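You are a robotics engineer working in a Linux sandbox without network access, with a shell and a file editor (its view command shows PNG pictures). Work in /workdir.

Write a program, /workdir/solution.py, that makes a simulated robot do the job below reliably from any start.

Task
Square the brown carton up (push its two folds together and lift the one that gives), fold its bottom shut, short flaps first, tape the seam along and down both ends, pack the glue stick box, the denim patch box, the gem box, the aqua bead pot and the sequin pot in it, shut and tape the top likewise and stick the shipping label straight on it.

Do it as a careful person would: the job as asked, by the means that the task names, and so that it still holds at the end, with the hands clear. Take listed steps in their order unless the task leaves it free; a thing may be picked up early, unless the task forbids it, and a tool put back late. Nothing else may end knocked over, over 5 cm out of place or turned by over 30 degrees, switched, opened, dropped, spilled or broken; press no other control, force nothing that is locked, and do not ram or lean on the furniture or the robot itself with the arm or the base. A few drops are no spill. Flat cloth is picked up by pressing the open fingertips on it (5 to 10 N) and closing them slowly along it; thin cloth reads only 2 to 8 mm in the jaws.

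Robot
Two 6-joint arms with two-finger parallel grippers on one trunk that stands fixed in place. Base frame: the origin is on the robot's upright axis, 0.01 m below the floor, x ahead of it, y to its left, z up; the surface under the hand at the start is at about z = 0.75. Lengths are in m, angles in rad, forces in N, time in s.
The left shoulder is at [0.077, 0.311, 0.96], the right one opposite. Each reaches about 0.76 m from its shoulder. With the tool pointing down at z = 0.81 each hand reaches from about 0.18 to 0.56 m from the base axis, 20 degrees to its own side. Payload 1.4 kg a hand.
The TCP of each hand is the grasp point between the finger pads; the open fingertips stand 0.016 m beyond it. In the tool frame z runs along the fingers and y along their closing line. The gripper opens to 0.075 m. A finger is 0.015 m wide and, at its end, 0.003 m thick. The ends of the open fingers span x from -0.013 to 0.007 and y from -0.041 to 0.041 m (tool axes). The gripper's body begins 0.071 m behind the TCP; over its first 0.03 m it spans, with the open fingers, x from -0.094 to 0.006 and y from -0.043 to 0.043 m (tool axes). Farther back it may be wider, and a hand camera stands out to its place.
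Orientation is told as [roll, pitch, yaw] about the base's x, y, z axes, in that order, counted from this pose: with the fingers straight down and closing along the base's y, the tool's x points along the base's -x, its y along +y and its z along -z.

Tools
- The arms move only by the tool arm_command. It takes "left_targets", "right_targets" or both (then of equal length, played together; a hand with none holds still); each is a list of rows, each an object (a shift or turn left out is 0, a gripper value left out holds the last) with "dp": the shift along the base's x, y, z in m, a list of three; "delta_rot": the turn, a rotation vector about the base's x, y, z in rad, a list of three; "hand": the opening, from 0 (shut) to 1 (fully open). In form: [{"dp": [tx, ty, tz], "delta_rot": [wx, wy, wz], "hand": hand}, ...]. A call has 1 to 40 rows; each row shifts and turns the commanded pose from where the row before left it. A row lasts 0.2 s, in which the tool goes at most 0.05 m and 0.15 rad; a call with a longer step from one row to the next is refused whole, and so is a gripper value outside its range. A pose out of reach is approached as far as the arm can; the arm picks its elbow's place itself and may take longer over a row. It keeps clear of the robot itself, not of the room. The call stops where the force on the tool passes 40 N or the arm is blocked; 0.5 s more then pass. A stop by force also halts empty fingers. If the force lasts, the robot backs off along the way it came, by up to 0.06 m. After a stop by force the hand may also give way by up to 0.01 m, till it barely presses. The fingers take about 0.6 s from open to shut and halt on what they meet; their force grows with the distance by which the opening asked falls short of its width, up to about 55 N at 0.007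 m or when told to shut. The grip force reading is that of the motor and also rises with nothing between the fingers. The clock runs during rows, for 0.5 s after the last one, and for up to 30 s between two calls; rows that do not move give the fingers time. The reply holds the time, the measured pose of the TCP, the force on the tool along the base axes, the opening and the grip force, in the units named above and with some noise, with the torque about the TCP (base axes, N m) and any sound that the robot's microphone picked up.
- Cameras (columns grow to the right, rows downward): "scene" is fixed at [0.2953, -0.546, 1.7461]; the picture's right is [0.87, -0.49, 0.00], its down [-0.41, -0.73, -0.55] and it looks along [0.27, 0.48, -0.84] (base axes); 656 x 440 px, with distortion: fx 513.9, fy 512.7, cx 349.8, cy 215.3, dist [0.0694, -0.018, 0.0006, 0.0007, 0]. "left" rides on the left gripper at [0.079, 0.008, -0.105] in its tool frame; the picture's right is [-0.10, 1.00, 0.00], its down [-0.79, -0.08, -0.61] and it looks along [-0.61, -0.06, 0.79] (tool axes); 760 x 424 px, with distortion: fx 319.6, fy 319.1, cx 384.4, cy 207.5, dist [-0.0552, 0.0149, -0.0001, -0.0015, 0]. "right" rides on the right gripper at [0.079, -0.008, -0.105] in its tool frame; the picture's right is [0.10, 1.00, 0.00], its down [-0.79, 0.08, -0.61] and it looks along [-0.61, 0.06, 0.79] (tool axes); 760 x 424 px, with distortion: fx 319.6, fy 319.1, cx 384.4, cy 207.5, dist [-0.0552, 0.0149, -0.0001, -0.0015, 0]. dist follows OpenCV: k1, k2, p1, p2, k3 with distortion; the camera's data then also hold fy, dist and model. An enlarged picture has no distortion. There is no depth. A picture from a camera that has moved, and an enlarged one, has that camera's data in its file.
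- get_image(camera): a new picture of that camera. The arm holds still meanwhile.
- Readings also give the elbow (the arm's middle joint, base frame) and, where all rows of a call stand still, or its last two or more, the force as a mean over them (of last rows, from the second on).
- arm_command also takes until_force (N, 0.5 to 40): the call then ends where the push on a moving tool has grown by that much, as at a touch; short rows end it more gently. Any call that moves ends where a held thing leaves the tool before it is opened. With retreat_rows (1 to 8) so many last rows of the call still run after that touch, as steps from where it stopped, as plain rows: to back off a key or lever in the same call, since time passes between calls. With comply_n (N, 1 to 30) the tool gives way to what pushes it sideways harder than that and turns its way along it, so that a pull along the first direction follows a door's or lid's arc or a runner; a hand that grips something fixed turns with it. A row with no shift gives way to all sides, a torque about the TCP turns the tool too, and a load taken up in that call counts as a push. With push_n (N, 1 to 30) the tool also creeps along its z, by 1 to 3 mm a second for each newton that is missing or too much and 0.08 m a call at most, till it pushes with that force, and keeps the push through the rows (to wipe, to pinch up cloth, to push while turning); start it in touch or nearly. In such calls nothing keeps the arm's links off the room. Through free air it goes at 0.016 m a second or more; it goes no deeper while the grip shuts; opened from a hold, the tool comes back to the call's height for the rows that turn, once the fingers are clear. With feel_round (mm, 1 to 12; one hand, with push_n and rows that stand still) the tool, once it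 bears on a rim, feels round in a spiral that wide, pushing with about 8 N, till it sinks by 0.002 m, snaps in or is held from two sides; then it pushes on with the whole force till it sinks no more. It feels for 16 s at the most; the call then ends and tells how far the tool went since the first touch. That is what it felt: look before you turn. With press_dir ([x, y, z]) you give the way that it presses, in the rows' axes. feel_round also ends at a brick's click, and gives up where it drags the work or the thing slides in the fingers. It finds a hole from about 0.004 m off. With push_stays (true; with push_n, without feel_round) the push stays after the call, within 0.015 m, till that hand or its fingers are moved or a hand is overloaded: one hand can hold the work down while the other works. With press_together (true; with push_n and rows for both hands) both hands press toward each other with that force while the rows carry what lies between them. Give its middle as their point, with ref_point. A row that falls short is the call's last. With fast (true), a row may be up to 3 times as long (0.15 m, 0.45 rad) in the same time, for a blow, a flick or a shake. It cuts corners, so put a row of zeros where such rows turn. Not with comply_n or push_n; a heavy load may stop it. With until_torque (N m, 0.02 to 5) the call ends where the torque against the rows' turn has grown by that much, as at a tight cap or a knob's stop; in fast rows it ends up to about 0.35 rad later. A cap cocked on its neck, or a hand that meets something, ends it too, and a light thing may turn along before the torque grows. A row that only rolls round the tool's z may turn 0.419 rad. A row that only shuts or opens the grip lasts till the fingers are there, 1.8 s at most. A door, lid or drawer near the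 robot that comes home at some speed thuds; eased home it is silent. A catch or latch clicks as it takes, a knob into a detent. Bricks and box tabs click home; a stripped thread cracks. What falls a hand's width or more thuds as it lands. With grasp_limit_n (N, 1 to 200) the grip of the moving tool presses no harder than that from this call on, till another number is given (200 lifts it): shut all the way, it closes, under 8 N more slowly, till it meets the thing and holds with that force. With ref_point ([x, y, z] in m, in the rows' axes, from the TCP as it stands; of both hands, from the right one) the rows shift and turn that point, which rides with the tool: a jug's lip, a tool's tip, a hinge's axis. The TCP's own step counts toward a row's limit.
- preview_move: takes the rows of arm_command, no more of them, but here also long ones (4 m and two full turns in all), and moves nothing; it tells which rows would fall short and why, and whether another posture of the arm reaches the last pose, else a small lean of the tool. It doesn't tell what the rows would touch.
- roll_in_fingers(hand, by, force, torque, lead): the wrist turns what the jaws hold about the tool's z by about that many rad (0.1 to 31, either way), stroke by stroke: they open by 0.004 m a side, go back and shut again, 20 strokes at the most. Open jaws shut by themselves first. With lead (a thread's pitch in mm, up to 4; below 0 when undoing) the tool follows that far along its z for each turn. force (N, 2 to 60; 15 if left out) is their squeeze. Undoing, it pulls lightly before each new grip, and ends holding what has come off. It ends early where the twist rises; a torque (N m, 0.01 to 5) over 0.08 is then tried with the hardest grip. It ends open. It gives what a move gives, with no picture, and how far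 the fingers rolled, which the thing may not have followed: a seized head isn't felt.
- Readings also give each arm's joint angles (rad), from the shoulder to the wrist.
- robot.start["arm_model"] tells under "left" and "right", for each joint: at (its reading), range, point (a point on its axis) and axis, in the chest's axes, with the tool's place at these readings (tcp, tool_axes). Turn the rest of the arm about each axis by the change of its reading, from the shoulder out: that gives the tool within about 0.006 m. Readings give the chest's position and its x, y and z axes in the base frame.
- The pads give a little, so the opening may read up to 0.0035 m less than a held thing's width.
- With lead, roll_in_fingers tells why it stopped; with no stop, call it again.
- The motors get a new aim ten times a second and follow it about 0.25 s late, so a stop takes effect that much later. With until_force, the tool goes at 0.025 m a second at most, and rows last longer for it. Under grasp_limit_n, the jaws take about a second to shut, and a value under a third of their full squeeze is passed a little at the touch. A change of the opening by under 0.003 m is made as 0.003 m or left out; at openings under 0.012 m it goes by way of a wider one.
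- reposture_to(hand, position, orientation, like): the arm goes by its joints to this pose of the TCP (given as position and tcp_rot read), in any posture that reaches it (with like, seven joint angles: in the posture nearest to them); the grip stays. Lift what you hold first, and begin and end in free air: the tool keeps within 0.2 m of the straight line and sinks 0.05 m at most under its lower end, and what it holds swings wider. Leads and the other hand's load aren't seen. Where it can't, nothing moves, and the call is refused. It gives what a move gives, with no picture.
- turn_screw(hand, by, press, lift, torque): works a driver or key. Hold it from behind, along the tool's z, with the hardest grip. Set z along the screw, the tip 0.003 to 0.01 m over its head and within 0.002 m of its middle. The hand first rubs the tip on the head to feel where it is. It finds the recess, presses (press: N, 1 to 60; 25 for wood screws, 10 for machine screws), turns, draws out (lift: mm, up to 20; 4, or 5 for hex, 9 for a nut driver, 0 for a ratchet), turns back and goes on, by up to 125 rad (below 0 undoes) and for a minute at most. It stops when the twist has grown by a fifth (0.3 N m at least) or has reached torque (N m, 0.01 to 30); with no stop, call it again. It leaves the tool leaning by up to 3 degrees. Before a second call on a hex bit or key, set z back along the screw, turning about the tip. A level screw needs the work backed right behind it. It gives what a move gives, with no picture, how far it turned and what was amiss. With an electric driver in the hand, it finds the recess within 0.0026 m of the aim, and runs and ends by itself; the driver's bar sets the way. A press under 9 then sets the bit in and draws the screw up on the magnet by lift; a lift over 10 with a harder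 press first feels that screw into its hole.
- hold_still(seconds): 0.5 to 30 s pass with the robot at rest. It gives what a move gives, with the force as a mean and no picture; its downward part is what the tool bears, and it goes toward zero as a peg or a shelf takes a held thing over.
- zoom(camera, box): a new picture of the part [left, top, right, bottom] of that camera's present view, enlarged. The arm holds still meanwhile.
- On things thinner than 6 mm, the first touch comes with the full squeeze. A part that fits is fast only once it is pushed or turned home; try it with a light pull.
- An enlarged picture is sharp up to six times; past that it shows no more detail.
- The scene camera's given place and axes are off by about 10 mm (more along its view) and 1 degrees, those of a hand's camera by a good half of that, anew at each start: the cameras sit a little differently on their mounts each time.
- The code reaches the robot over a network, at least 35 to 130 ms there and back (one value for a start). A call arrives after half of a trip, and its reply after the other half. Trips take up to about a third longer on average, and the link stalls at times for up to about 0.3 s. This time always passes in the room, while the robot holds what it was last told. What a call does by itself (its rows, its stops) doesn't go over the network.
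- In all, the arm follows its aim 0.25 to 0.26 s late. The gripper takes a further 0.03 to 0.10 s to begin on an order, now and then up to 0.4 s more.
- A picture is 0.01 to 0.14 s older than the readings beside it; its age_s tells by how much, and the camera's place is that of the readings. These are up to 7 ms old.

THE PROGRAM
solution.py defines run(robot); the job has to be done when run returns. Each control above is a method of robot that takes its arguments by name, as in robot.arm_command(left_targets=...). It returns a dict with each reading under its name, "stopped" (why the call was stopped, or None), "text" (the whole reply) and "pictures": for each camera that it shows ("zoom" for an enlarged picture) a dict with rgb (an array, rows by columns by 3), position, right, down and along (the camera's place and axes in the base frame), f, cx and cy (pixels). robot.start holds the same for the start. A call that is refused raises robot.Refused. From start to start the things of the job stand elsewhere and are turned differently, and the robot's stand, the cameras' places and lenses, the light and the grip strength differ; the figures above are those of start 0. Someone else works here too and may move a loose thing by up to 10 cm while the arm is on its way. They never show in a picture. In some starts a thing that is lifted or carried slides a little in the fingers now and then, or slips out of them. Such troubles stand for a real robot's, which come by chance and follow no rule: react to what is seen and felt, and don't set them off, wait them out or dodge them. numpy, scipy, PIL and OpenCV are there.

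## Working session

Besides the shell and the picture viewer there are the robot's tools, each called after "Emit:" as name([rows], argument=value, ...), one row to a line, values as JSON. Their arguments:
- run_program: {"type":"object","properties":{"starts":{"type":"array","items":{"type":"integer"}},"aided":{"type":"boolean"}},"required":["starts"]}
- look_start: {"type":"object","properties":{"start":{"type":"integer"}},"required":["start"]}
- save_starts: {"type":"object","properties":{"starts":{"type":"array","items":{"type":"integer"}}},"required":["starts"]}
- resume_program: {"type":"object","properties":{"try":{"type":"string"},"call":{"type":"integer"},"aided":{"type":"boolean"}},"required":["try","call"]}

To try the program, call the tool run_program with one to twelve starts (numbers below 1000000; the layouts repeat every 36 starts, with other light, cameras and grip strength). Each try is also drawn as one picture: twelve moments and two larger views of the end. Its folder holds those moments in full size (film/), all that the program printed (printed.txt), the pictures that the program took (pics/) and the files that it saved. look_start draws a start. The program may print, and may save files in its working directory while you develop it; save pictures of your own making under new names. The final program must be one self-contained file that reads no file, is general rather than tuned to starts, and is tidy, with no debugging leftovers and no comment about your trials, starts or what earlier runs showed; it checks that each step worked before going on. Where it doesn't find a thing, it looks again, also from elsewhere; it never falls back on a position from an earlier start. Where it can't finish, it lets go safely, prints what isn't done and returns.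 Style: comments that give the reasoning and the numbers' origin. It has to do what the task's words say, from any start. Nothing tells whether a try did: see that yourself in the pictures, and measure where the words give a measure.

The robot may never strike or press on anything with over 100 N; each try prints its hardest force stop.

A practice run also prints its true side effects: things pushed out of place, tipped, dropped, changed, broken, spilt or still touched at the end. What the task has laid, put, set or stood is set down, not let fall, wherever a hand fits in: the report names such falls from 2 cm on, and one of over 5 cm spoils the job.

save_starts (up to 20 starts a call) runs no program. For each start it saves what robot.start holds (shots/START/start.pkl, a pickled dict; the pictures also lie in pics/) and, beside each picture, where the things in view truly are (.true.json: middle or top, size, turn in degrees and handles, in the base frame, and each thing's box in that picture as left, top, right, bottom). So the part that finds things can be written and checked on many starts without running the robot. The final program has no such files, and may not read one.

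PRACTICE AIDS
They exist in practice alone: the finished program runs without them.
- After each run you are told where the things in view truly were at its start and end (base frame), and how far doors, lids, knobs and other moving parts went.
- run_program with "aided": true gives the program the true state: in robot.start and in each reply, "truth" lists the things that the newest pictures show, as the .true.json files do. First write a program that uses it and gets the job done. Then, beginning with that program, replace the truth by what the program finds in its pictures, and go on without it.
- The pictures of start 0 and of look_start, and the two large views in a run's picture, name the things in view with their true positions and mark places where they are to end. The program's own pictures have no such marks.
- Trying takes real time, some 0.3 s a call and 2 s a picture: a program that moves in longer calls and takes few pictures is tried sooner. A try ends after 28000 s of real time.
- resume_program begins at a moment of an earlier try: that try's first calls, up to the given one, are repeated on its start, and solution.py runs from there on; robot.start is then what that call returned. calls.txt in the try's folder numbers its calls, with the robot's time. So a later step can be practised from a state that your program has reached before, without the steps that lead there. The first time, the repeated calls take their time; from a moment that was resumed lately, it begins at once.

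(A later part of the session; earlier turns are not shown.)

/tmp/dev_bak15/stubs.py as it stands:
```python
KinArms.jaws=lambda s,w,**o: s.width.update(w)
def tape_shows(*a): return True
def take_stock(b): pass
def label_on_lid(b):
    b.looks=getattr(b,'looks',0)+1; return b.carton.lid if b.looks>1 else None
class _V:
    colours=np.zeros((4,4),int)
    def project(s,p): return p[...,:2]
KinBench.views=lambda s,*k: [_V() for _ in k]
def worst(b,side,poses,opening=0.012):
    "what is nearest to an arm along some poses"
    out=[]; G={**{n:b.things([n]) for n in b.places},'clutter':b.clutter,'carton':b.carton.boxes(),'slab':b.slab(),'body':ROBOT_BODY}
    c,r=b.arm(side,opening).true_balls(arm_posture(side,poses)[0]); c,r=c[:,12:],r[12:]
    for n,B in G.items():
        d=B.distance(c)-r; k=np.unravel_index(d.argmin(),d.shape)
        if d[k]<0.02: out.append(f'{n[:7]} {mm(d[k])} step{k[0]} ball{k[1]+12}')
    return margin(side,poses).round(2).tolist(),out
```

```bash
cd /workdir && cat dev/k90_label.py; grep -n "opening\|width" dev/sim.py dev/stubs.py | head
```

```text
# ----------------------------------------------------------------------------
# The label
# ----------------------------------------------------------------------------
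LABEL_OPENING, LABEL_GRIP, LABEL_PRESS = 0.025, 25.0, 6.0
LABEL_BITE = 0.014  # so far the jaws reach over the 0.024 that stand out from the feeder
LABEL_PITCH = 15 * DEG  # level fingers would bring the wrist onto the table
LABEL_HANG = LABEL_LONG - LABEL_BITE
HANGING_LABEL = Boxes.spanning((-0.04, 0.05, -0.035, 0.035, -0.004, 0.004)).at(Pose(-0.02 * EZ, rot(EY, 25 * DEG)))
# The label droops from the jaws. It lands on its far edge, and the jaws come down round that edge by these angles.
LAYING = vec(45, 32, 20, 10, 4) * DEG


def laying_stroke(goal, tips):
    """The fingertips' poses `tips` on the label, led to where the label lies at `goal`, and then drawn off it."""
    arc = vec(LABEL_HANG * (1 - 0.99 * np.cos(LAYING)), 0, 0.99 * LABEL_HANG * np.sin(LAYING))
    off = np.r_[np.zeros(len(arc)), 1][:, None] * (0.008 * EZ - 0.03 * tips.R[..., None, :, 2])
    return goal @ Pose(tips.p[..., None, :] + np.vstack([arc, arc[-1]]) + off, (rot(EY, 20 * DEG) @ tips.R)[..., None, :, :]) @ Pose(-TIP)


def label_places(bench):
    """Lengthwise on a long flap, clear of the seam."""
    return bench.carton.lid @ planar(*grid((0, -0.035, 0.035), (-0.044, 0.044), [0], (0, np.pi)))


def plan_taking_label(bench):
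    """The best scored plan for taking the label in a grip with which it can also be laid."""
    slant, face = grid(np.arange(-50, 51, 5) * DEG, (-1, 1))
    corner = 0.003 * np.abs(np.sin(slant))  # at a slant, one corner of the tips goes ahead
    tips = Pose(vec(LABEL_BITE - LABEL_LONG / 2 - corner, -0.022 * np.sin(slant), 0), rot(EZ, slant) @ axes(EX, face[:, None] * EY))
    pitched = Pose(tips.p, rot(EY, LABEL_PITCH) @ tips.R)[:, None].shifted([(-0.04, 0, 0.004), ZERO, (-0.015, 0, 0.075)])
    taking, plans = bench.places[FEEDER] @ LABEL_ON_FEEDER @ pitched @ Pose(-TIP), []
    for goal in label_places(bench):
        laying = laying_stroke(goal, tips)
        strokes = Pose(np.hstack([taking.p, laying.p]), np.hstack([taking.R, laying.R]))
        plans.append(bench.weigh({RIGHT: (strokes, 2 * slant**2)}, {RIGHT: 0.012}, touched=(CARTON, FEEDER), alone=True))
    return min(plans, key=lambda scored: scored[0])


def dabs(goal, places, opening):
    """Ways for the left hand to come down, go over and onto each of the places along the label and rise again, and their costs."""
    tips = goal @ vec(np.pad(np.repeat(places, 2), 1, "edge"), 0, np.r_[0.045, np.tile((0.022, 0), len(places)), 0.045])
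    crosswise = ATTITUDES[:, 2, 1] ** 2 + (ATTITUDES[..., 1] @ goal.R[:, 0]) ** 2
    return Pose(tips, ATTITUDES[:, None]) @ Pose(-TIP), tilt(ATTITUDES) ** 2 + (opening > 0) * 100 * crosswise


def plan_laying(bench, goal):
    bench, stroke = bench.supposing(load=dict.fromkeys(SIDES, NO_BALLS)), laying_stroke(goal, bench.label_grip)
    score, plan = bench.weigh({RIGHT: (stroke[None], 20 * abs((bench.carton.lid.inv() @ goal).p[0]))}, {RIGHT: 0.012}, alone=True)
    if score >= HOPELESS:
        return score, None
    more, hold = bench.weigh({RIGHT: (stroke[None, [-2] * 6 + [-1] * 2], 0), LEFT: dabs(goal, (0.042, 0.018, -0.006), 0)},
                             {RIGHT: 0.012, LEFT: 0}, pushes={LEFT: -LABEL_PRESS * EZ})
    return score + more, (plan, goal, hold[LEFT])


def grip_on_label(bench, hand):
    tips = (bench.places[FEEDER] @ LABEL_ON_FEEDER).inv() @ hand @ Pose(TIP)
    return Pose(tips.p * (1, 1, 0), rot(-EY, LABEL_PITCH) @ tips.R)


def rate_labelling(bench):
    score, plan = plan_taking_label(bench)
    holding = bench.supposing(label_grip=grip_on_label(bench, plan[RIGHT][1]))
    return score + min(plan_laying(holding, goal)[0] for goal in label_places(bench))


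def labelling_wish(x, y, yaw):
    """The hand comes in low from the right, where the feeder stands."""
    return ((x - 0.47) / 0.06) ** 2 + ((y - 0.05) / 0.06) ** 2 + ((yaw - 35) / 30) ** 2


def measure_feeder(bench):
    """The feeder's place, height included, as the label on it shows it from three sides."""
    for may_have_moved in (True, False):
        label = bench.places[FEEDER] @ LABEL_ON_FEEDER
        views = sum((bench.look(label.p, {RIGHT: label.R @ eye}, 0.24) for eye in ((-0.7, 0.7, 1), (-0.7, -0.7, 1), (-1, 0, 0.5))), [])
        place, quality = fit_place(views, LOOKS[FEEDER][0], bench.places[FEEDER], *LOOKS[FEEDER][1:3], height=0.004)
        if quality > GOOD_FIT:
            return place
        require(may_have_moved, "the label can't be made out on its feeder")
        if not locate(bench, [FEEDER], views, label.p, 0.15):
            find(bench, FEEDER, label.p)


def take_label(bench):
    """Pinch the label off its feeder."""
    arms, label = bench.arms, bench.places[FEEDER] @ LABEL_ON_FEEDER
    stroke = bench.decide("take the label", [plan_taking_label(bench)])[RIGHT]
    bench.travel({RIGHT: stroke[0]}, {RIGHT: LABEL_OPENING})
    arms.move({RIGHT: stroke[0].toward(stroke[1], 0.5)}, speed=0.04)
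    arms.settle(RIGHT)
    # Jaws that don't shut fully have caught the feeder's lip as well, so the label is nearer than it looked.
    for nearer in np.outer((0, -0.006, -0.012), label.R[:, 0]):
        arms.move({RIGHT: stroke[1].shifted(nearer)}, speed=0.03)
        arms.settle(RIGHT, tries=2)
        arms.jaws({RIGHT: 0}, grasp_limit_n=LABEL_GRIP)
        if arms.opening(RIGHT) < 0.002:
            break
        arms.jaws({RIGHT: LABEL_OPENING})
    else:
        raise Failed("the jaws catch on the feeder")
    grip = grip_on_label(bench, arms.pose(RIGHT).shifted(-nearer))
    arms.move({RIGHT: stroke[2].shifted(nearer)}, speed=0.04)
    # In the jaws the label is edge-on to the camera and too thin to feel, but the feeder shows whether it is gone.
    view, = bench.views(RIGHT)
    require((sample(view.colours, view.project(label @ patch(0.05, 0.055, 0)), HIDDEN) == WHITE).mean() < 0.3, "the label stayed on its feeder")
    bench.label_grip, bench.load[RIGHT] = grip, HANGING_LABEL.at(stroke[1].inv() @ label).balls()


def dab(bench, stroke):
    """Press spot by spot, since rubbing would drag the carton along. The last press stays."""
    for k in range(1, len(stroke) - 1, 2):
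        bench.arms.move({LEFT: stroke[max(k - 2, 1):k + 1:2]}, speed=0.06, push={LEFT: ZERO})
        bench.arms.move({LEFT: stroke[k + 1]}, speed=0.03, push={LEFT: -LABEL_PRESS * EZ})


def lay_label(bench):
    """Bring the label from its feeder onto the lid. Returns its pose there."""
    arms = bench.arms
    if bench.label_grip is None:
        bench.rest(LEFT)
        bench.places[FEEDER] = measure_feeder(bench)
        if rate_labelling(bench) > 6:
            bring_carton(bench, None, rate_labelling, labelling_wish)
            bench.rest(LEFT)
            bench.places[FEEDER] = measure_feeder(bench)
        take_label(bench)
    plan, goal, hold = approach(bench, CARTON, "stick the label on", lambda: [plan_laying(bench, goal) for goal in label_places(bench)], 0)
    stroke = plan[RIGHT]
    arms.settle(RIGHT)
    bench.label_grip, bench.load[RIGHT] = None, NO_BALLS
    arms.move({RIGHT: stroke[1:-1]}, speed=0.03)
    bench.travel({LEFT: hold[0]}, {LEFT: 0})
    dab(bench, hold)
    # The glue clings to the lower finger, which is drawn out from under the label while that is held.
    arms.move({RIGHT: stroke[-2].shifted(0.004 * EZ)}, {RIGHT: 0.012}, speed=0.01)
    arms.move({RIGHT: stroke[-1]}, speed=0.02)
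    arms.move({LEFT: hold[-1]}, speed=0.06, push={LEFT: ZERO})
    return goal


def label_on_lid(bench):
    """Look at the carton for the label's pose; None if it isn't there."""
    views = find_carton(bench)
    place, quality = max((fit_place(views, convex(LABEL_CORNERS), goal, WHITE, CARDBOARD) for goal in label_places(bench)[::2]), key=lambda fit: fit[1])
    return place if quality > 0.3 else None


def stick_label(bench):
    arms = bench.arms
    goal = label_on_lid(bench) if bench.label_grip is None else None
    if goal is None:
        goal = lay_label(bench)
    bench.rest(RIGHT)
    for opening in (0.016, 0.054):
        row = bench.choose("press the label on", {LEFT: dabs(goal, np.linspace(0.046, -0.046, 5), opening)}, {LEFT: opening})[LEFT]
        bench.travel({LEFT: row[0]}, {LEFT: opening})
        dab(bench, row)
        arms.move({LEFT: row[-1]}, speed=0.06, push={LEFT: ZERO})
    place = label_on_lid(bench)
    require(place is not None, "the label is not on the carton")
    require(abs(wrap(place.yaw - bench.carton.lid.yaw, np.pi)) < 7 * DEG, "the label is not straight")
dev/sim.py:6:        s.aim=dict(REST); s.width=dict.fromkeys(SIDES,0.); s.push={k:np.zeros(3) for k in SIDES}; s.point={}; s.burden={}; s.t=0; s.worst=9; s.reply={}; s.berth=0.
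dev/sim.py:7:    def play(s,paths,widths=None,push=None,**o):
dev/sim.py:8:        s.width.update(widths or {}); s.push.update({k:np.array(v,float) for k,v in (push or {}).items()})
dev/sim.py:12:    def opening(s,k): return max(s.width[k],0.016)
dev/stubs.py:1:KinArms.jaws=lambda s,w,**o: s.width.update(w)
dev/stubs.py:10:def worst(b,side,poses,opening=0.012):
dev/stubs.py:13:    c,r=b.arm(side,opening).true_balls(arm_posture(side,poses)[0]); c,r=c[:,12:],r[12:]
```

Emit:
run_program(starts=[56,63,67,69,60,71,45,50,57,66,37,43], aided=true)

```text
start 56: the program ran to its end; ended at 2452 s after 1205 calls; force stops 0; side effects: none; picture: runs/072_start56/film.png
truly, at the start (base frame, m): brown carton middle [0.374, 0.073, 0.75], turned -70.0 degrees; glue stick box middle [0.466, 0.358, 0.768], turned -87.0 degrees; brown carton inside top [0.332, 0.058, 0.837], turned -70.0 degrees; denim patch box middle [0.386, 0.353, 0.767], turned -87.0 degrees; gem box middle [0.304, 0.348, 0.769], turned -87.0 degrees; aqua bead pot middle [0.224, 0.389, 0.775], turned -87.0 degrees; sequin pot middle [0.229, 0.299, 0.775], turned -87.0 degrees; shipping label middle [0.647, -0.211, 0.823], turned -80.0 degrees; order board middle [0.346, 0.351, 0.752], turned -87.0 degrees; brown carton front bottom flap middle [0.286, 0.041, 0.75], turned to 0.0 degrees (shut 90.0, open 0.0); brown carton left bottom flap middle [0.278, 0.075, 0.757], turned to 0.0 degrees (shut 90.0, open 0.0); brown carton left wall middle [0.362, 0.106, 0.757], turned to 2.0 degrees (shut 90.0, open 0.0); brown carton back bottom flap middle [0.344, -0.119, 0.76], turned to 0.0 degrees (shut 90.0, open 0.0); brown carton back wall middle [0.432, -0.087, 0.76], turned to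 178.0 degrees (shut 90.0, open 0.0); brown carton right bottom flap middle [0.36, -0.15, 0.753], turned to -0.0 degrees (shut 90.0, open 0.0); brown carton left top flap middle [0.446, 0.137, 0.757], turned to 0.0 degrees (shut 90.0, open 0.0)
truly, at the end (base frame, m): brown carton middle [0.543, 0.103, 0.801], turned -45.0 degrees; shipping label middle [0.429, 0.036, 0.853], turned -136.0 degrees; order board middle [0.346, 0.351, 0.752], turned -87.0 degrees; red tape gun middle [0.421, -0.31, 0.777], turned 2.0 degrees; denim shorts middle [0.515, 0.607, 0.782], its own corners (two of the hem, then the upper outer ends) [[0.51, 0.561, 0.75], [0.638, 0.584, 0.749], [0.625, 0.688, 0.754], [0.475, 0.697, 0.75]], the middle of its top edge [0.588, 0.636, 0.75], 18% lying open; brown carton left wall middle [0.396, 0.128, 0.801], turned to 89.3 degrees (shut 90.0, open 0.0); brown carton left top flap middle [0.427, 0.097, 0.847], turned to 89.9 degrees (shut 90.0, open 0.0)
truly, parts that move: brown carton front bottom flap turns from 90 (shut) to 0 (open) degrees: 0 at the start, -4.1 to 90.4 on the way, 90 at the end; brown carton left bottom flap turns from 90 (shut) to 0 (open) degrees: 0 at the start, -3.4 to 152.8 on the way, 89.7 at the end; brown carton left wall turns from 90 (shut) to 0 (open) degrees: 2 at the start, 2 to 134.5 on the way, 89.3 at the end; brown carton back bottom flap turns from 90 (shut) to 0 (open) degrees: 0 at the start, -4.8 to 90.3 on the way, 90 at the end; brown carton back wall turns from 90 (shut) to 0 (open) degrees: 178 at the start, 45.5 to 178 on the way, 90.7 at the end; brown carton right bottom flap turns from 90 (shut) to 0 (open) degrees: -0 at the start, -0 to 151.1 on the way, 89.7 at the end; brown carton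 left top flap turns from 90 (shut) to 0 (open) degrees: 0 at the start, -53 to 141.3 on the way, 89.9 at the end; brown carton front top flap turns from 90 (shut) to 0 (open) degrees: 0 at the start, -6.1 to 90.3 on the way, 89.9 at the end

start 63: the program ran to its end; ended at 2366 s after 1164 calls; force stops 0; side effects: none; picture: runs/072_start63/film.png
truly, at the start (base frame, m): brown carton middle [0.391, -0.045, 0.737], turned -91.0 degrees; glue stick box middle [0.276, 0.196, 0.756], turned 92.0 degrees; brown carton inside top [0.346, -0.044, 0.824], turned -91.0 degrees; denim patch box middle [0.356, 0.199, 0.755], turned 92.0 degrees; gem box middle [0.438, 0.201, 0.757], turned 92.0 degrees; aqua bead pot middle [0.517, 0.159, 0.763], turned 92.0 degrees; sequin pot middle [0.514, 0.249, 0.763], turned 92.0 degrees; shipping label middle [0.586, -0.395, 0.811], turned -91.0 degrees; brown carton front bottom flap middle [0.297, -0.043, 0.737], turned to 0.0 degrees (shut 90.0, open 0.0); brown carton back bottom flap middle [0.292, -0.212, 0.747], turned to 0.0 degrees (shut 90.0, open 0.0); brown carton left bottom flap middle [0.302, -0.008, 0.744], turned to 0.0 degrees (shut 90.0, open 0.0); brown carton right bottom flap middle [0.295, -0.248, 0.74], turned to -0.0 degrees (shut 90.0, open 0.0); brown carton back wall middle [0.386, -0.215, 0.747], turned to 178.0 degrees (shut 90.0, open 0.0); brown carton left wall middle [0.391, -0.01, 0.744], turned to 2.0 degrees (shut 90.0, open 0.0); brown carton right wall middle [0.385, -0.25, 0.74], turned to 2.0 degrees (shut 90.0, open 0.0); brown carton front top flap middle [0.484, -0.047, 0.737], turned to 0.0 degrees (shut 90.0, open 0.0)
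truly, at the end (base frame, m): brown carton middle [0.53, -0.016, 0.788], turned -38.0 degrees; shipping label middle [0.476, -0.022, 0.84], turned -127.0 degrees; red tape gun middle [0.367, -0.458, 0.765], turned -2.0 degrees; denim shorts middle [0.573, 0.449, 0.769], its own corners (two of the hem, then the upper outer ends) [[0.561, 0.404, 0.737], [0.691, 0.41, 0.737], [0.692, 0.514, 0.741], [0.545, 0.543, 0.738]], the middle of its top edge [0.649, 0.468, 0.737], 18% lying open; order board middle [0.396, 0.2, 0.74], turned 92.0 degrees; brown carton back wall middle [0.424, -0.154, 0.788], turned to 90.5 degrees (shut 90.0, open 0.0); brown carton back top flap middle [0.451, -0.12, 0.839], turned to 90.1 degrees (shut 90.0, open 0.0); label feeder middle [0.612, -0.396, 0.773], turned -91.0 degrees
truly, parts that move: brown carton front bottom flap turns from 90 (shut) to 0 (open) degrees: 0 at the start, -2.8 to 90.4 on the way, 90 at the end; brown carton back bottom flap turns from 90 (shut) to 0 (open) degrees: 0 at the start, -3 to 90.3 on the way, 90 at the end; brown carton left bottom flap turns from 90 (shut) to 0 (open) degrees: 0 at the start, -0.6 to 152.4 on the way, 89.7 at the end; brown carton right bottom flap turns from 90 (shut) to 0 (open) degrees: -0 at the start, -0 to 147.6 on the way, 89.7 at the end; brown carton back wall turns from 90 (shut) to 0 (open) degrees: 178 at the start, 47.7 to 178 on the way, 90.5 at the end; brown carton left wall turns from 90 (shut) to 0 (open) degrees: 2 at the start, 2 to 132.3 on the way, 89.5 at the end; brown carton right wall turns from 90 (shut) to 0 (open) degrees: 2 at the start, 2 to 132.3 on the way, 89.5 at the end; brown carton front top flap turns from 90 (shut) to 0 (open) degrees: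 0 at the start, -8.3 to 90.3 on the way, 90.3 at the end

start 67: the program ran to its end; ended at 2152 s after 1036 calls; force stops 0; side effects: none; picture: runs/072_start67/film.png
truly, at the start (base frame, m): glue stick box middle [0.44, 0.28, 0.768], turned 179.0 degrees; brown carton inside top [0.471, 0.11, 0.836], turned -104.0 degrees; denim patch box middle [0.441, 0.36, 0.767], turned 179.0 degrees; gem box middle [0.443, 0.442, 0.769], turned 179.0 degrees; aqua bead pot middle [0.489, 0.519, 0.775], turned 179.0 degrees; sequin pot middle [0.399, 0.521, 0.775], turned 179.0 degrees; shipping label middle [0.724, -0.162, 0.823], turned -88.0 degrees; brown carton back bottom flap middle [0.381, -0.042, 0.759], turned to 0.0 degrees (shut 90.0, open 0.0); brown carton right bottom flap middle [0.376, -0.077, 0.753], turned to -0.0 degrees (shut 90.0, open 0.0); brown carton front bottom flap middle [0.423, 0.123, 0.75], turned to 0.0 degrees (shut 90.0, open 0.0); brown carton back wall middle [0.472, -0.065, 0.759], turned to 178.0 degrees (shut 90.0, open 0.0); brown carton right wall middle [0.463, -0.1, 0.753], turned to 2.0 degrees (shut 90.0, open 0.0); brown carton left bottom flap middle [0.436, 0.156, 0.756], turned to 0.0 degrees (shut 90.0, open 0.0); order board middle [0.442, 0.4, 0.752], turned 179.0 degrees; brown carton left wall middle [0.523, 0.133, 0.756], turned to 2.0 degrees (shut 90.0, open 0.0); brown carton back top flap middle [0.563, -0.089, 0.759], turned to 0.0 degrees (shut 90.0, open 0.0)
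truly, at the end (base frame, m): brown carton middle [0.421, -0.023, 0.8], turned 134.0 degrees; shipping label middle [0.433, 0.029, 0.853], turned -136.0 degrees; order board middle [0.442, 0.4, 0.752], turned 179.0 degrees; brown carton right wall middle [0.401, 0.125, 0.8], turned to 90.7 degrees (shut 90.0, open 0.0); red tape gun middle [0.587, -0.335, 0.777], turned 14.0 degrees; brown carton right top flap middle [0.43, 0.093, 0.847], turned to 89.9 degrees (shut 90.0, open 0.0)
truly, parts that move: brown carton back bottom flap turns from 90 (shut) to 0 (open) degrees: 0 at the start, -9.6 to 90.3 on the way, 90 at the end; brown carton right bottom flap turns from 90 (shut) to 0 (open) degrees: -0 at the start, -4.8 to 145.1 on the way, 89.7 at the end; brown carton front bottom flap turns from 90 (shut) to 0 (open) degrees: 0 at the start, -2.3 to 90.3 on the way, 90 at the end; brown carton back wall turns from 90 (shut) to 0 (open) degrees: 178 at the start, 45 to 178 on the way, 89.3 at the end; brown carton right wall turns from 90 (shut) to 0 (open) degrees: 2 at the start, 2 to 135 on the way, 90.7 at the end; brown carton left bottom flap turns from 90 (shut) to 0 (open) degrees: 0 at the start, -1.8 to 149.9 on the way, 89.7 at the end; brown carton left wall turns from 90 (shut) to 0 (open) degrees: 2 at the start, 2 to 135 on the way, 90.7 at the end; brown carton back top flap turns from 90 (shut) to 0 (open) degrees: 0 at the start, -6 to 90.3 on the way, 89.7 at the end

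start 69: the program ran to its end; ended at 2214 s after 1109 calls; force stops 0; side effects: none; picture: runs/072_start69/film.png
truly, at the start (base frame, m): brown carton middle [0.394, 0.004, 0.746], turned -79.0 degrees; glue stick box middle [0.688, 0.282, 0.764], turned -88.0 degrees; brown carton inside top [0.35, -0.004, 0.833], turned -79.0 degrees; denim patch box middle [0.608, 0.279, 0.763], turned -88.0 degrees; gem box middle [0.526, 0.276, 0.765], turned -88.0 degrees; aqua bead pot middle [0.446, 0.318, 0.771], turned -88.0 degrees; sequin pot middle [0.45, 0.228, 0.771], turned -88.0 degrees; shipping label middle [0.651, -0.318, 0.819], turned -75.0 degrees; brown carton left bottom flap middle [0.299, 0.022, 0.753], turned to 0.0 degrees (shut 90.0, open 0.0); brown carton front bottom flap middle [0.302, -0.014, 0.746], turned to 0.0 degrees (shut 90.0, open 0.0); brown carton left wall middle [0.387, 0.039, 0.753], turned to 2.0 degrees (shut 90.0, open 0.0); brown carton back bottom flap middle [0.334, -0.18, 0.756], turned to 0.0 degrees (shut 90.0, open 0.0); brown carton back wall middle [0.426, -0.163, 0.756], turned to 178.0 degrees (shut 90.0, open 0.0); brown carton left top flap middle [0.476, 0.056, 0.753], turned to 0.0 degrees (shut 90.0, open 0.0); brown carton front top flap middle [0.486, 0.022, 0.746], turned to 0.0 degrees (shut 90.0, open 0.0); brown carton back top flap middle [0.518, -0.145, 0.756], turned to 0.0 degrees (shut 90.0, open 0.0)
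truly, at the end (base frame, m): brown carton middle [0.515, -0.023, 0.797], turned -40.0 degrees; shipping label middle [0.408, -0.105, 0.849], turned -129.0 degrees; red tape gun middle [0.438, -0.445, 0.773], turned 11.0 degrees; denim shorts middle [0.578, 0.497, 0.778], its own corners (two of the hem, then the upper outer ends) [[0.57, 0.451, 0.745], [0.7, 0.467, 0.745], [0.693, 0.572, 0.75], [0.543, 0.589, 0.746]], the middle of its top edge [0.653, 0.522, 0.745], 18% lying open; brown carton back wall middle [0.405, -0.157, 0.797], turned to 90.7 degrees (shut 90.0, open 0.0); brown carton back top flap middle [0.433, -0.124, 0.847], turned to 90.2 degrees (shut 90.0, open 0.0); order board middle [0.568, 0.278, 0.748], turned -88.0 degrees; brown carton right top flap middle [0.52, -0.141, 0.843], turned to 89.9 degrees (shut 90.0, open 0.0)
truly, parts that move: brown carton left bottom flap turns from 90 (shut) to 0 (open) degrees: 0 at the start, -2.2 to 144 on the way, 89.7 at the end; brown carton front bottom flap turns from 90 (shut) to 0 (open) degrees: 0 at the start, -1.8 to 90.3 on the way, 90 at the end; brown carton left wall turns from 90 (shut) to 0 (open) degrees: 2 at the start, 2 to 135 on the way, 89.3 at the end; brown carton back bottom flap turns from 90 (shut) to 0 (open) degrees: 0 at the start, -2.7 to 90.3 on the way, 90 at the end; brown carton back wall turns from 90 (shut) to 0 (open) degrees: 178 at the start, 45 to 178 on the way, 90.7 at the end; brown carton left top flap turns from 90 (shut) to 0 (open) degrees: 0 at the start, -52.6 to 141.4 on the way, 89.9 at the end; brown carton front top flap turns from 90 (shut) to 0 (open) degrees: 0 at the start, -9.6 to 90.3 on the way, 90 at the end; brown carton back top flap turns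 from 90 (shut) to 0 (open) degrees: 0 at the start, -0.8 to 90.3 on the way, 90.2 at the end

start 60: the program ran to its end; ended at 2306 s after 1181 calls; force stops 0; side effects: none; picture: runs/072_start60/film.png
truly, at the start (base frame, m): brown carton middle [0.485, 0.009, 0.747], turned -106.0 degrees; glue stick box middle [0.389, 0.277, 0.765], turned 83.0 degrees; brown carton inside top [0.442, 0.021, 0.834], turned -106.0 degrees; denim patch box middle [0.468, 0.267, 0.764], turned 83.0 degrees; gem box middle [0.549, 0.257, 0.766], turned 83.0 degrees; aqua bead pot middle [0.621, 0.203, 0.772], turned 83.0 degrees; sequin pot middle [0.632, 0.292, 0.772], turned 83.0 degrees; shipping label middle [0.694, -0.367, 0.82], turned -90.0 degrees; brown carton back bottom flap middle [0.349, -0.129, 0.757], turned to 0.0 degrees (shut 90.0, open 0.0); brown carton back wall middle [0.44, -0.154, 0.757], turned to 178.0 degrees (shut 90.0, open 0.0); brown carton front bottom flap middle [0.395, 0.035, 0.747], turned to 0.0 degrees (shut 90.0, open 0.0); brown carton left bottom flap middle [0.408, 0.067, 0.754], turned to 0.0 degrees (shut 90.0, open 0.0); brown carton back top flap middle [0.53, -0.18, 0.757], turned to 0.0 degrees (shut 90.0, open 0.0); order board middle [0.508, 0.262, 0.749], turned 83.0 degrees; brown carton left wall middle [0.495, 0.043, 0.754], turned to 2.0 degrees (shut 90.0, open 0.0); brown carton front top flap middle [0.576, -0.016, 0.747], turned to 0.0 degrees (shut 90.0, open 0.0)
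truly, at the end (base frame, m): brown carton middle [0.397, -0.102, 0.798], turned 142.0 degrees; shipping label middle [0.4, -0.049, 0.85], turned -128.0 degrees; red tape gun middle [0.462, -0.486, 0.774], turned -5.0 degrees; order board middle [0.512, 0.261, 0.749], turned 83.0 degrees
truly, parts that move: brown carton back bottom flap turns from 90 (shut) to 0 (open) degrees: 0 at the start, -7.2 to 90.4 on the way, 90 at the end; brown carton back wall turns from 90 (shut) to 0 (open) degrees: 178 at the start, 45.2 to 178 on the way, 89.5 at the end; brown carton front bottom flap turns from 90 (shut) to 0 (open) degrees: 0 at the start, -2 to 90.3 on the way, 90 at the end; brown carton left bottom flap turns from 90 (shut) to 0 (open) degrees: 0 at the start, -0.9 to 150 on the way, 89.7 at the end; brown carton back top flap turns from 90 (shut) to 0 (open) degrees: 0 at the start, -8.7 to 90.3 on the way, 89.9 at the end; brown carton left wall turns from 90 (shut) to 0 (open) degrees: 2 at the start, 2 to 134.8 on the way, 90.5 at the end; brown carton front top flap turns from 90 (shut) to 0 (open) degrees: 0 at the start, -0.2 to 90.3 on the way, 90.2 at the end; brown carton left top flap turns from 90 (shut) to 0 (open) degrees: 0 at the start, -52.8 to 136.9 on the way, 89.9 at the end

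start 71: the program ran to its end; ended at 1870 s after 906 calls; force stops 0; side effects: none; picture: runs/072_start71/film.png
truly, at the start (base frame, m): brown carton middle [0.388, -0.038, 0.745], turned -109.0 degrees; glue stick box middle [0.493, 0.216, 0.763], turned -91.0 degrees; brown carton inside top [0.346, -0.023, 0.831], turned -109.0 degrees; denim patch box middle [0.413, 0.218, 0.762], turned -91.0 degrees; gem box middle [0.331, 0.22, 0.764], turned -91.0 degrees; aqua bead pot middle [0.254, 0.266, 0.77], turned -91.0 degrees; sequin pot middle [0.252, 0.176, 0.77], turned -91.0 degrees; shipping label middle [0.566, -0.362, 0.818], turned -100.0 degrees; order board middle [0.373, 0.219, 0.747], turned -91.0 degrees; brown carton back wall middle [0.332, -0.198, 0.754], turned to 178.0 degrees (shut 90.0, open 0.0); brown carton back bottom flap middle [0.243, -0.167, 0.754], turned to 0.0 degrees (shut 90.0, open 0.0); brown carton right bottom flap middle [0.235, -0.201, 0.748], turned to -0.0 degrees (shut 90.0, open 0.0); brown carton right wall middle [0.32, -0.231, 0.748], turned to 2.0 degrees (shut 90.0, open 0.0); brown carton front bottom flap middle [0.3, -0.006, 0.745], turned to 0.0 degrees (shut 90.0, open 0.0); brown carton left bottom flap middle [0.315, 0.025, 0.752], turned to 0.0 degrees (shut 90.0, open 0.0); brown carton left wall middle [0.4, -0.005, 0.752], turned to 2.0 degrees (shut 90.0, open 0.0)
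truly, at the end (base frame, m): brown carton middle [0.519, -0.03, 0.795], turned -39.0 degrees; shipping label middle [0.467, -0.044, 0.848], turned -129.0 degrees; red tape gun middle [0.339, -0.425, 0.772], turned -4.0 degrees; order board middle [0.373, 0.22, 0.747], turned -91.0 degrees; brown carton back wall middle [0.407, -0.163, 0.795], turned to 88.6 degrees (shut 90.0, open 0.0); denim shorts middle [0.594, 0.468, 0.776], its own corners (two of the hem, then the upper outer ends) [[0.581, 0.424, 0.744], [0.711, 0.425, 0.744], [0.716, 0.529, 0.748], [0.57, 0.563, 0.745]], the middle of its top edge [0.671, 0.484, 0.744], 18% lying open; brown carton back top flap middle [0.434, -0.129, 0.846], turned to 90.1 degrees (shut 90.0, open 0.0); label feeder middle [0.592, -0.366, 0.78], turned -99.0 degrees; brown carton right top flap middle [0.525, -0.145, 0.842], turned to 89.9 degrees (shut 90.0, open 0.0)
truly, parts that move: brown carton back wall turns from 90 (shut) to 0 (open) degrees: 178 at the start, 45 to 178 on the way, 88.6 at the end; brown carton back bottom flap turns from 90 (shut) to 0 (open) degrees: 0 at the start, -8.8 to 90.4 on the way, 90 at the end; brown carton right bottom flap turns from 90 (shut) to 0 (open) degrees: -0 at the start, -0.9 to 152.2 on the way, 89.7 at the end; brown carton right wall turns from 90 (shut) to 0 (open) degrees: 2 at the start, 2 to 135 on the way, 91.4 at the end; brown carton front bottom flap turns from 90 (shut) to 0 (open) degrees: 0 at the start, -2.6 to 90.4 on the way, 90 at the end; brown carton left bottom flap turns from 90 (shut) to 0 (open) degrees: 0 at the start, 0 to 154.9 on the way, 89.7 at the end; brown carton left wall turns from 90 (shut) to 0 (open) degrees: 2 at the start, 2 to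 135 on the way, 91.4 at the end; brown carton back top flap turns from 90 (shut) to 0 (open) degrees: 0 at the start, 0 to 90.3 on the way, 90.1 at the end

start 45: the program ran to its end; ended at 1618 s after 819 calls; force stops 0; side effects: none; picture: runs/072_start45/film.png
truly, at the start (base frame, m): brown carton middle [0.42, 0.048, 0.733], turned -110.0 degrees; glue stick box middle [0.445, 0.298, 0.751], turned 94.0 degrees; brown carton inside top [0.379, 0.063, 0.819], turned -110.0 degrees; denim patch box middle [0.525, 0.303, 0.75], turned 94.0 degrees; gem box middle [0.607, 0.308, 0.752], turned 94.0 degrees; aqua bead pot middle [0.688, 0.268, 0.758], turned 94.0 degrees; sequin pot middle [0.682, 0.358, 0.758], turned 94.0 degrees; shipping label middle [0.556, -0.303, 0.806], turned -103.0 degrees; brown carton back bottom flap middle [0.273, -0.079, 0.742], turned to 0.0 degrees (shut 90.0, open 0.0); brown carton back wall middle [0.361, -0.111, 0.742], turned to 178.0 degrees (shut 90.0, open 0.0); brown carton back top flap middle [0.449, -0.144, 0.742], turned to 0.0 degrees (shut 90.0, open 0.0); brown carton front bottom flap middle [0.332, 0.08, 0.733], turned to 0.0 degrees (shut 90.0, open 0.0); brown carton left bottom flap middle [0.348, 0.112, 0.74], turned to 0.0 degrees (shut 90.0, open 0.0); brown carton left wall middle [0.433, 0.081, 0.74], turned to 2.0 degrees (shut 90.0, open 0.0); brown carton front top flap middle [0.508, 0.015, 0.733], turned to 0.0 degrees (shut 90.0, open 0.0); brown carton left top flap middle [0.517, 0.05, 0.74], turned to 0.0 degrees (shut 90.0, open 0.0)
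truly, at the end (base frame, m): brown carton middle [0.489, 0.049, 0.783], turned -53.0 degrees; glue stick box middle [0.371, 0.001, 0.75], turned -53.0 degrees; brown carton inside top [0.419, -0.003, 0.739], turned -53.0 degrees; denim patch box middle [0.415, 0.067, 0.749], turned 126.0 degrees; gem box middle [0.437, -0.088, 0.751], turned -50.0 degrees; aqua bead pot middle [0.505, -0.057, 0.757], turned 56.0 degrees; sequin pot middle [0.466, 0.0, 0.756], turned 9.0 degrees; shipping label middle [0.556, -0.303, 0.806], turned -103.0 degrees; red tape gun middle [0.371, -0.623, 0.76], turned -120.0 degrees; brown carton left top flap middle [0.334, 0.112, 0.869], turned to -25.3 degrees (shut 90.0, open 0.0); label feeder middle [0.582, -0.309, 0.768], turned -103.0 degrees; yellow backdrop cloth middle [0.529, -0.687, 0.758], its own corners [[0.477, -0.577, 0.732], [0.536, -0.644, 0.732], [0.584, -0.747, 0.76], [0.574, -0.638, 0.748]], 18% lying open; brown carton back top flap middle [0.347, -0.049, 0.877], turned to 1.3 degrees (shut 90.0, open 0.0); brown carton right top flap middle [0.501, -0.112, 0.869], turned to -24.1 degrees (shut 90.0, open 0.0); brown carton left wall middle [0.344, 0.097, 0.783], turned to 92.0 degrees (shut 90.0, open 0.0)
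truly, parts that move: brown carton back bottom flap turns from 90 (shut) to 0 (open) degrees: 0 at the start, -12 to 90.3 on the way, 90.1 at the end; brown carton back wall turns from 90 (shut) to 0 (open) degrees: 178 at the start, 45 to 178 on the way, 88 at the end; brown carton back top flap turns from 90 (shut) to 0 (open) degrees: 0 at the start, -0.4 to 1.3 on the way, 1.3 at the end; brown carton front bottom flap turns from 90 (shut) to 0 (open) degrees: 0 at the start, 0 to 90.3 on the way, 90.1 at the end; brown carton left bottom flap turns from 90 (shut) to 0 (open) degrees: 0 at the start, 0 to 135.6 on the way, 89.8 at the end; brown carton left wall turns from 90 (shut) to 0 (open) degrees: 2 at the start, 2 to 135 on the way, 92 at the end; brown carton front top flap turns from 90 (shut) to 0 (open) degrees: 0 at the start, -3.4 to 6 on the way, 1.2 at the end; brown carton left top flap turns from 90 (shut) to 0 (open) degrees: 0 at the start, -53.9 to 2.2 on the way, -25.3 at the end

start 50: the program ran to its end; ended at 1973 s after 980 calls; force stops 0; side effects: none; picture: runs/072_start50/film.png
truly, at the start (base frame, m): brown carton middle [0.422, 0.011, 0.733], turned -104.0 degrees; glue stick box middle [0.433, 0.254, 0.751], turned 94.0 degrees; brown carton inside top [0.379, 0.022, 0.82], turned -104.0 degrees; denim patch box middle [0.513, 0.26, 0.75], turned 94.0 degrees; gem box middle [0.595, 0.266, 0.752], turned 94.0 degrees; aqua bead pot middle [0.676, 0.227, 0.758], turned 94.0 degrees; sequin pot middle [0.669, 0.317, 0.758], turned 94.0 degrees; shipping label middle [0.64, -0.319, 0.807], turned -93.0 degrees; brown carton back bottom flap middle [0.291, -0.132, 0.743], turned to 0.0 degrees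 (shut 90.0, open 0.0); brown carton front bottom flap middle [0.331, 0.033, 0.733], turned to 0.0 degrees (shut 90.0, open 0.0); brown carton left bottom flap middle [0.343, 0.067, 0.74], turned to 0.0 degrees (shut 90.0, open 0.0); brown carton right bottom flap middle [0.286, -0.167, 0.736], turned to -0.0 degrees (shut 90.0, open 0.0); brown carton back wall middle [0.382, -0.154, 0.743], turned to 178.0 degrees (shut 90.0, open 0.0); brown carton left wall middle [0.431, 0.045, 0.74], turned to 2.0 degrees (shut 90.0, open 0.0); brown carton right wall middle [0.374, -0.188, 0.736], turned to 2.0 degrees (shut 90.0, open 0.0); brown carton back top flap middle [0.473, -0.176, 0.743], turned to 0.0 degrees (shut 90.0, open 0.0)
truly, at the end (base frame, m): brown carton middle [0.422, -0.116, 0.784], turned 149.0 degrees; shipping label middle [0.415, -0.062, 0.836], turned -121.0 degrees; red tape gun middle [0.416, -0.427, 0.76], turned -13.0 degrees; order board middle [0.553, 0.263, 0.735], turned 94.0 degrees
truly, parts that move: brown carton back bottom flap turns from 90 (shut) to 0 (open) degrees: 0 at the start, -8 to 90.5 on the way, 90 at the end; brown carton front bottom flap turns from 90 (shut) to 0 (open) degrees: 0 at the start, -2.6 to 90.4 on the way, 90 at the end; brown carton left bottom flap turns from 90 (shut) to 0 (open) degrees: 0 at the start, 0 to 152.3 on the way, 89.7 at the end; brown carton right bottom flap turns from 90 (shut) to 0 (open) degrees: -0 at the start, -3.7 to 152.4 on the way, 89.7 at the end; brown carton back wall turns from 90 (shut) to 0 (open) degrees: 178 at the start, 46.1 to 178 on the way, 90 at the end; brown carton left wall turns from 90 (shut) to 0 (open) degrees: 2 at the start, 2 to 133.9 on the way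, 90 at the end; brown carton right wall turns from 90 (shut) to 0 (open) degrees: 2 at the start, 2 to 133.9 on the way, 90 at the end; brown carton back top flap turns from 90 (shut) to 0 (open) degrees: 0 at the start, -6 to 90.3 on the way, 89.4 at the end

start 57: the program ran to its end; ended at 2320 s after 1135 calls; force stops 0; side effects: none; picture: runs/072_start57/film.png
truly, at the start (base frame, m): brown carton middle [0.425, -0.105, 0.734], turned -98.0 degrees; glue stick box middle [0.588, 0.16, 0.753], turned -88.0 degrees; brown carton inside top [0.381, -0.098, 0.821], turned -98.0 degrees; denim patch box middle [0.508, 0.157, 0.752], turned -88.0 degrees; gem box middle [0.426, 0.154, 0.754], turned -88.0 degrees; aqua bead pot middle [0.347, 0.196, 0.76], turned -88.0 degrees; sequin pot middle [0.35, 0.106, 0.76], turned -88.0 degrees; shipping label middle [0.637, -0.413, 0.808], turned -87.0 degrees; brown carton front bottom flap middle [0.332, -0.091, 0.734], turned to 0.0 degrees (shut 90.0, open 0.0); brown carton back bottom flap middle [0.307, -0.259, 0.744], turned to 0.0 degrees (shut 90.0, open 0.0); brown carton back wall middle [0.4, -0.273, 0.744], turned to 178.0 degrees (shut 90.0, open 0.0); brown carton left bottom flap middle [0.341, -0.057, 0.741], turned to 0.0 degrees (shut 90.0, open 0.0); brown carton left wall middle [0.43, -0.07, 0.741], turned to 2.0 degrees (shut 90.0, open 0.0); brown carton right bottom flap middle [0.306, -0.294, 0.737], turned to -0.0 degrees (shut 90.0, open 0.0); brown carton right wall middle [0.394, -0.308, 0.737], turned to 2.0 degrees (shut 90.0, open 0.0); order board middle [0.468, 0.156, 0.737], turned -88.0 degrees
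truly, at the end (base frame, m): brown carton middle [0.506, -0.063, 0.785], turned -46.0 degrees; shipping label middle [0.452, -0.07, 0.838], turned -136.0 degrees; red tape gun middle [0.404, -0.507, 0.762], turned -16.0 degrees; brown carton back wall middle [0.379, -0.182, 0.785], turned to 89.4 degrees (shut 90.0, open 0.0); brown carton back top flap middle [0.41, -0.152, 0.836], turned to 90.1 degrees (shut 90.0, open 0.0); brown carton right top flap middle [0.497, -0.178, 0.832], turned to 89.8 degrees (shut 90.0, open 0.0); brown carton right wall middle [0.527, -0.21, 0.785], turned to 90.6 degrees (shut 90.0, open 0.0); brown carton back bottom flap middle [0.41, -0.152, 0.734], turned to 90.0 degrees (shut 90.0, open 0.0); brown carton left top flap middle [0.387, -0.066, 0.832], turned to 89.8 degrees (shut 90.0, open 0.0)
truly, parts that move: brown carton front bottom flap turns from 90 (shut) to 0 (open) degrees: 0 at the start, -2.5 to 90.3 on the way, 90 at the end; brown carton back bottom flap turns from 90 (shut) to 0 (open) degrees: 0 at the start, -7.4 to 90.3 on the way, 90 at the end; brown carton back wall turns from 90 (shut) to 0 (open) degrees: 178 at the start, 45.5 to 178 on the way, 89.4 at the end; brown carton left bottom flap turns from 90 (shut) to 0 (open) degrees: 0 at the start, -1.9 to 135.5 on the way, 89.7 at the end; brown carton left wall turns from 90 (shut) to 0 (open) degrees: 2 at the start, 2 to 134.5 on the way, 90.6 at the end; brown carton right bottom flap turns from 90 (shut) to 0 (open) degrees: -0 at the start, -0 to 143.2 on the way, 89.7 at the end; brown carton right wall turns from 90 (shut) to 0 (open) degrees: 2 at the start, 2 to 134.5 on the way, 90.6 at the end; brown carton front top flap turns from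 90 (shut) to 0 (open) degrees: 0 at the start, -5.1 to 90.3 on the way, 89.9 at the end

start 66: the program ran to its end; ended at 2708 s after 1269 calls; force stops 0; side effects: none; picture: runs/072_start66/film.png
truly, at the start (base frame, m): brown carton middle [0.351, -0.066, 0.749], turned -59.0 degrees; glue stick box middle [0.5, 0.222, 0.768], turned -91.0 degrees; brown carton inside top [0.313, -0.089, 0.836], turned -59.0 degrees; denim patch box middle [0.42, 0.223, 0.767], turned -91.0 degrees; gem box middle [0.338, 0.223, 0.769], turned -91.0 degrees; aqua bead pot middle [0.26, 0.269, 0.775], turned -91.0 degrees; sequin pot middle [0.26, 0.179, 0.775], turned -91.0 degrees; shipping label middle [0.551, -0.37, 0.823], turned -102.0 degrees; red tape gun middle [0.334, -0.448, 0.777], turned -5.0 degrees; order board middle [0.38, 0.223, 0.752], turned -91.0 degrees; brown carton right bottom flap middle [0.379, -0.288, 0.752], turned to -0.0 degrees (shut 90.0, open 0.0); brown carton left top flap middle [0.411, 0.01, 0.756], turned to 0.0 degrees (shut 90.0, open 0.0); brown carton back bottom flap middle [0.358, -0.26, 0.759], turned to 0.0 degrees (shut 90.0, open 0.0); brown carton left wall middle [0.333, -0.036, 0.756], turned to 2.0 degrees (shut 90.0, open 0.0); brown carton front top flap middle [0.432, -0.018, 0.749], turned to 0.0 degrees (shut 90.0, open 0.0); brown carton left bottom flap middle [0.256, -0.082, 0.756], turned to 0.0 degrees (shut 90.0, open 0.0)
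truly, at the end (base frame, m): brown carton middle [0.496, -0.023, 0.8], turned -46.0 degrees; shipping label middle [0.403, -0.116, 0.853], turned -136.0 degrees; red tape gun middle [0.335, -0.448, 0.777], turned -4.0 degrees; order board middle [0.379, 0.225, 0.752], turned -90.0 degrees; label feeder middle [0.576, -0.375, 0.785], turned -102.0 degrees; brown carton back wall middle [0.368, -0.141, 0.8], turned to 88.6 degrees (shut 90.0, open 0.0); denim shorts middle [0.593, 0.457, 0.781], its own corners (two of the hem, then the upper outer ends) [[0.578, 0.413, 0.749], [0.708, 0.411, 0.749], [0.716, 0.515, 0.753], [0.571, 0.553, 0.75]], the middle of its top edge [0.67, 0.471, 0.749], 18% lying open; brown carton back top flap middle [0.399, -0.111, 0.851], turned to 90.2 degrees (shut 90.0, open 0.0); brown carton right top flap middle [0.488, -0.138, 0.847], turned to 89.9 degrees (shut 90.0, open 0.0); brown carton right wall middle [0.517, -0.17, 0.8], turned to 91.4 degrees (shut 90.0, open 0.0)
truly, parts that move: brown carton right bottom flap turns from 90 (shut) to 0 (open) degrees: -0 at the start, -0 to 150.8 on the way, 89.7 at the end; brown carton left top flap turns from 90 (shut) to 0 (open) degrees: 0 at the start, -52.9 to 141.3 on the way, 89.9 at the end; brown carton back bottom flap turns from 90 (shut) to 0 (open) degrees: 0 at the start, -3.5 to 90.4 on the way, 90 at the end; brown carton left wall turns from 90 (shut) to 0 (open) degrees: 2 at the start, 2 to 135 on the way, 91.4 at the end; brown carton front top flap turns from 90 (shut) to 0 (open) degrees: 0 at the start, -5.1 to 90.3 on the way, 89.9 at the end; brown carton left bottom flap turns from 90 (shut) to 0 (open) degrees: 0 at the start, -3.7 to 155.2 on the way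, 89.7 at the end; brown carton back wall turns from 90 (shut) to 0 (open) degrees: 178 at the start, 45 to 178 on the way, 88.6 at the end; brown carton front bottom flap turns from 90 (shut) to 0 (open) degrees: 0 at the start, -5.6 to 90.5 on the way, 90 at the end

start 37: the program ran to its end; ended at 2204 s after 1071 calls; force stops 0; side effects: none; picture: runs/072_start37/film.png
truly, at the start (base frame, m): brown carton middle [0.354, 0.058, 0.738], turned -66.0 degrees; glue stick box middle [0.521, 0.338, 0.756], turned -89.0 degrees; brown carton inside top [0.313, 0.04, 0.825], turned -66.0 degrees; denim patch box middle [0.441, 0.337, 0.755], turned -89.0 degrees; gem box middle [0.359, 0.335, 0.757], turned -89.0 degrees; aqua bead pot middle [0.281, 0.379, 0.763], turned -89.0 degrees; sequin pot middle [0.282, 0.289, 0.763], turned -89.0 degrees; shipping label middle [0.573, -0.242, 0.811], turned -111.0 degrees; brown carton left bottom flap middle [0.257, 0.054, 0.745], turned to 0.0 degrees (shut 90.0, open 0.0); brown carton front bottom flap middle [0.268, 0.02, 0.738], turned to 0.0 degrees (shut 90.0, open 0.0); brown carton left wall middle [0.339, 0.09, 0.745], turned to 2.0 degrees (shut 90.0, open 0.0); brown carton back bottom flap middle [0.335, -0.136, 0.748], turned to 0.0 degrees (shut 90.0, open 0.0); brown carton left top flap middle [0.422, 0.126, 0.745], turned to 0.0 degrees (shut 90.0, open 0.0); brown carton back wall middle [0.421, -0.098, 0.748], turned to 178.0 degrees (shut 90.0, open 0.0); brown carton front top flap middle [0.44, 0.095, 0.738], turned to 0.0 degrees (shut 90.0, open 0.0); brown carton right bottom flap middle [0.353, -0.166, 0.741], turned to -0.0 degrees (shut 90.0, open 0.0)
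truly, at the end (base frame, m): brown carton middle [0.53, 0.048, 0.789], turned -33.0 degrees; shipping label middle [0.431, -0.044, 0.841], turned -123.0 degrees; red tape gun middle [0.346, -0.353, 0.765], turned -8.0 degrees; order board middle [0.401, 0.336, 0.74], turned -89.0 degrees; yellow backdrop cloth middle [0.542, -0.663, 0.763], its own corners [[0.489, -0.554, 0.737], [0.549, -0.62, 0.737], [0.599, -0.722, 0.765], [0.587, -0.613, 0.753]], 18% lying open
truly, parts that move: brown carton left bottom flap turns from 90 (shut) to 0 (open) degrees: 0 at the start, -0.1 to 151.8 on the way, 89.7 at the end; brown carton front bottom flap turns from 90 (shut) to 0 (open) degrees: 0 at the start, -2.2 to 90.3 on the way, 90 at the end; brown carton left wall turns from 90 (shut) to 0 (open) degrees: 2 at the start, 2 to 135 on the way, 90.1 at the end; brown carton back bottom flap turns from 90 (shut) to 0 (open) degrees: 0 at the start, -7.5 to 90.3 on the way, 90 at the end; brown carton left top flap turns from 90 (shut) to 0 (open) degrees: 0 at the start, -53.5 to 135 on the way, 89.9 at the end; brown carton back wall turns from 90 (shut) to 0 (open) degrees: 178 at the start, 45 to 178 on the way, 89.9 at the end; brown carton front top flap turns from 90 (shut) to 0 (open) degrees: 0 at the start, -9.4 to 90.3 on the way, 90.1 at the end; brown carton right bottom flap turns from 90 (shut) to 0 (open) degrees: -0 at the start, -4.5 to 148.1 on the way, 89.7 at the end

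start 43: the program ran to its end; ended at 2197 s after 1071 calls; force stops 0; side effects: none; picture: runs/072_start43/film.png
truly, at the start (base frame, m): brown carton middle [0.408, 0.055, 0.75], turned -30.0 degrees; glue stick box middle [0.563, 0.293, 0.769], turned -103.0 degrees; brown carton inside top [0.385, 0.017, 0.837], turned -30.0 degrees; denim patch box middle [0.485, 0.31, 0.768], turned -103.0 degrees; gem box middle [0.405, 0.328, 0.77], turned -103.0 degrees; aqua bead pot middle [0.339, 0.389, 0.776], turned -103.0 degrees; sequin pot middle [0.319, 0.301, 0.776], turned -103.0 degrees; shipping label middle [0.624, -0.244, 0.824], turned -102.0 degrees; brown carton left bottom flap middle [0.332, -0.004, 0.757], turned to 0.0 degrees (shut 90.0, open 0.0); brown carton front bottom flap middle [0.36, -0.026, 0.75], turned to 0.0 degrees (shut 90.0, open 0.0); order board middle [0.446, 0.319, 0.753], turned -103.0 degrees; brown carton left wall middle [0.378, 0.073, 0.757], turned to 2.0 degrees (shut 90.0, open 0.0); brown carton left top flap middle [0.423, 0.151, 0.757], turned to 0.0 degrees (shut 90.0, open 0.0); brown carton front top flap middle [0.455, 0.136, 0.75], turned to 0.0 degrees (shut 90.0, open 0.0); brown carton back bottom flap middle [0.507, -0.112, 0.76], turned to 0.0 degrees (shut 90.0, open 0.0); brown carton back wall middle [0.554, -0.031, 0.76], turned to 178.0 degrees (shut 90.0, open 0.0)
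truly, at the end (base frame, m): brown carton middle [0.534, 0.058, 0.801], turned -30.0 degrees; shipping label middle [0.485, 0.038, 0.854], turned -120.0 degrees; red tape gun middle [0.45, -0.386, 0.778], turned -3.0 degrees; order board middle [0.446, 0.319, 0.753], turned -103.0 degrees
truly, parts that move: brown carton left bottom flap turns from 90 (shut) to 0 (open) degrees: 0 at the start, -4.6 to 141.6 on the way, 89.7 at the end; brown carton front bottom flap turns from 90 (shut) to 0 (open) degrees: 0 at the start, -22.9 to 90.3 on the way, 90 at the end; brown carton left wall turns from 90 (shut) to 0 (open) degrees: 2 at the start, 2 to 135 on the way, 91.2 at the end; brown carton left top flap turns from 90 (shut) to 0 (open) degrees: 0 at the start, -53.5 to 141.4 on the way, 89.8 at the end; brown carton front top flap turns from 90 (shut) to 0 (open) degrees: 0 at the start, -11 to 90.3 on the way, 89.8 at the end; brown carton back bottom flap turns from 90 (shut) to 0 (open) degrees: 0 at the start, -21.2 to 90.3 on the way, 90 at the end; brown carton back wall turns from 90 (shut) to 0 (open) degrees: 178 at the start, 45 to 178 on the way, 88.8 at the end; brown carton right bottom flap turns from 90 (shut) to 0 (open) degrees: -0 at the start, -0.1 to 149 on the way, 89.7 at the end
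```

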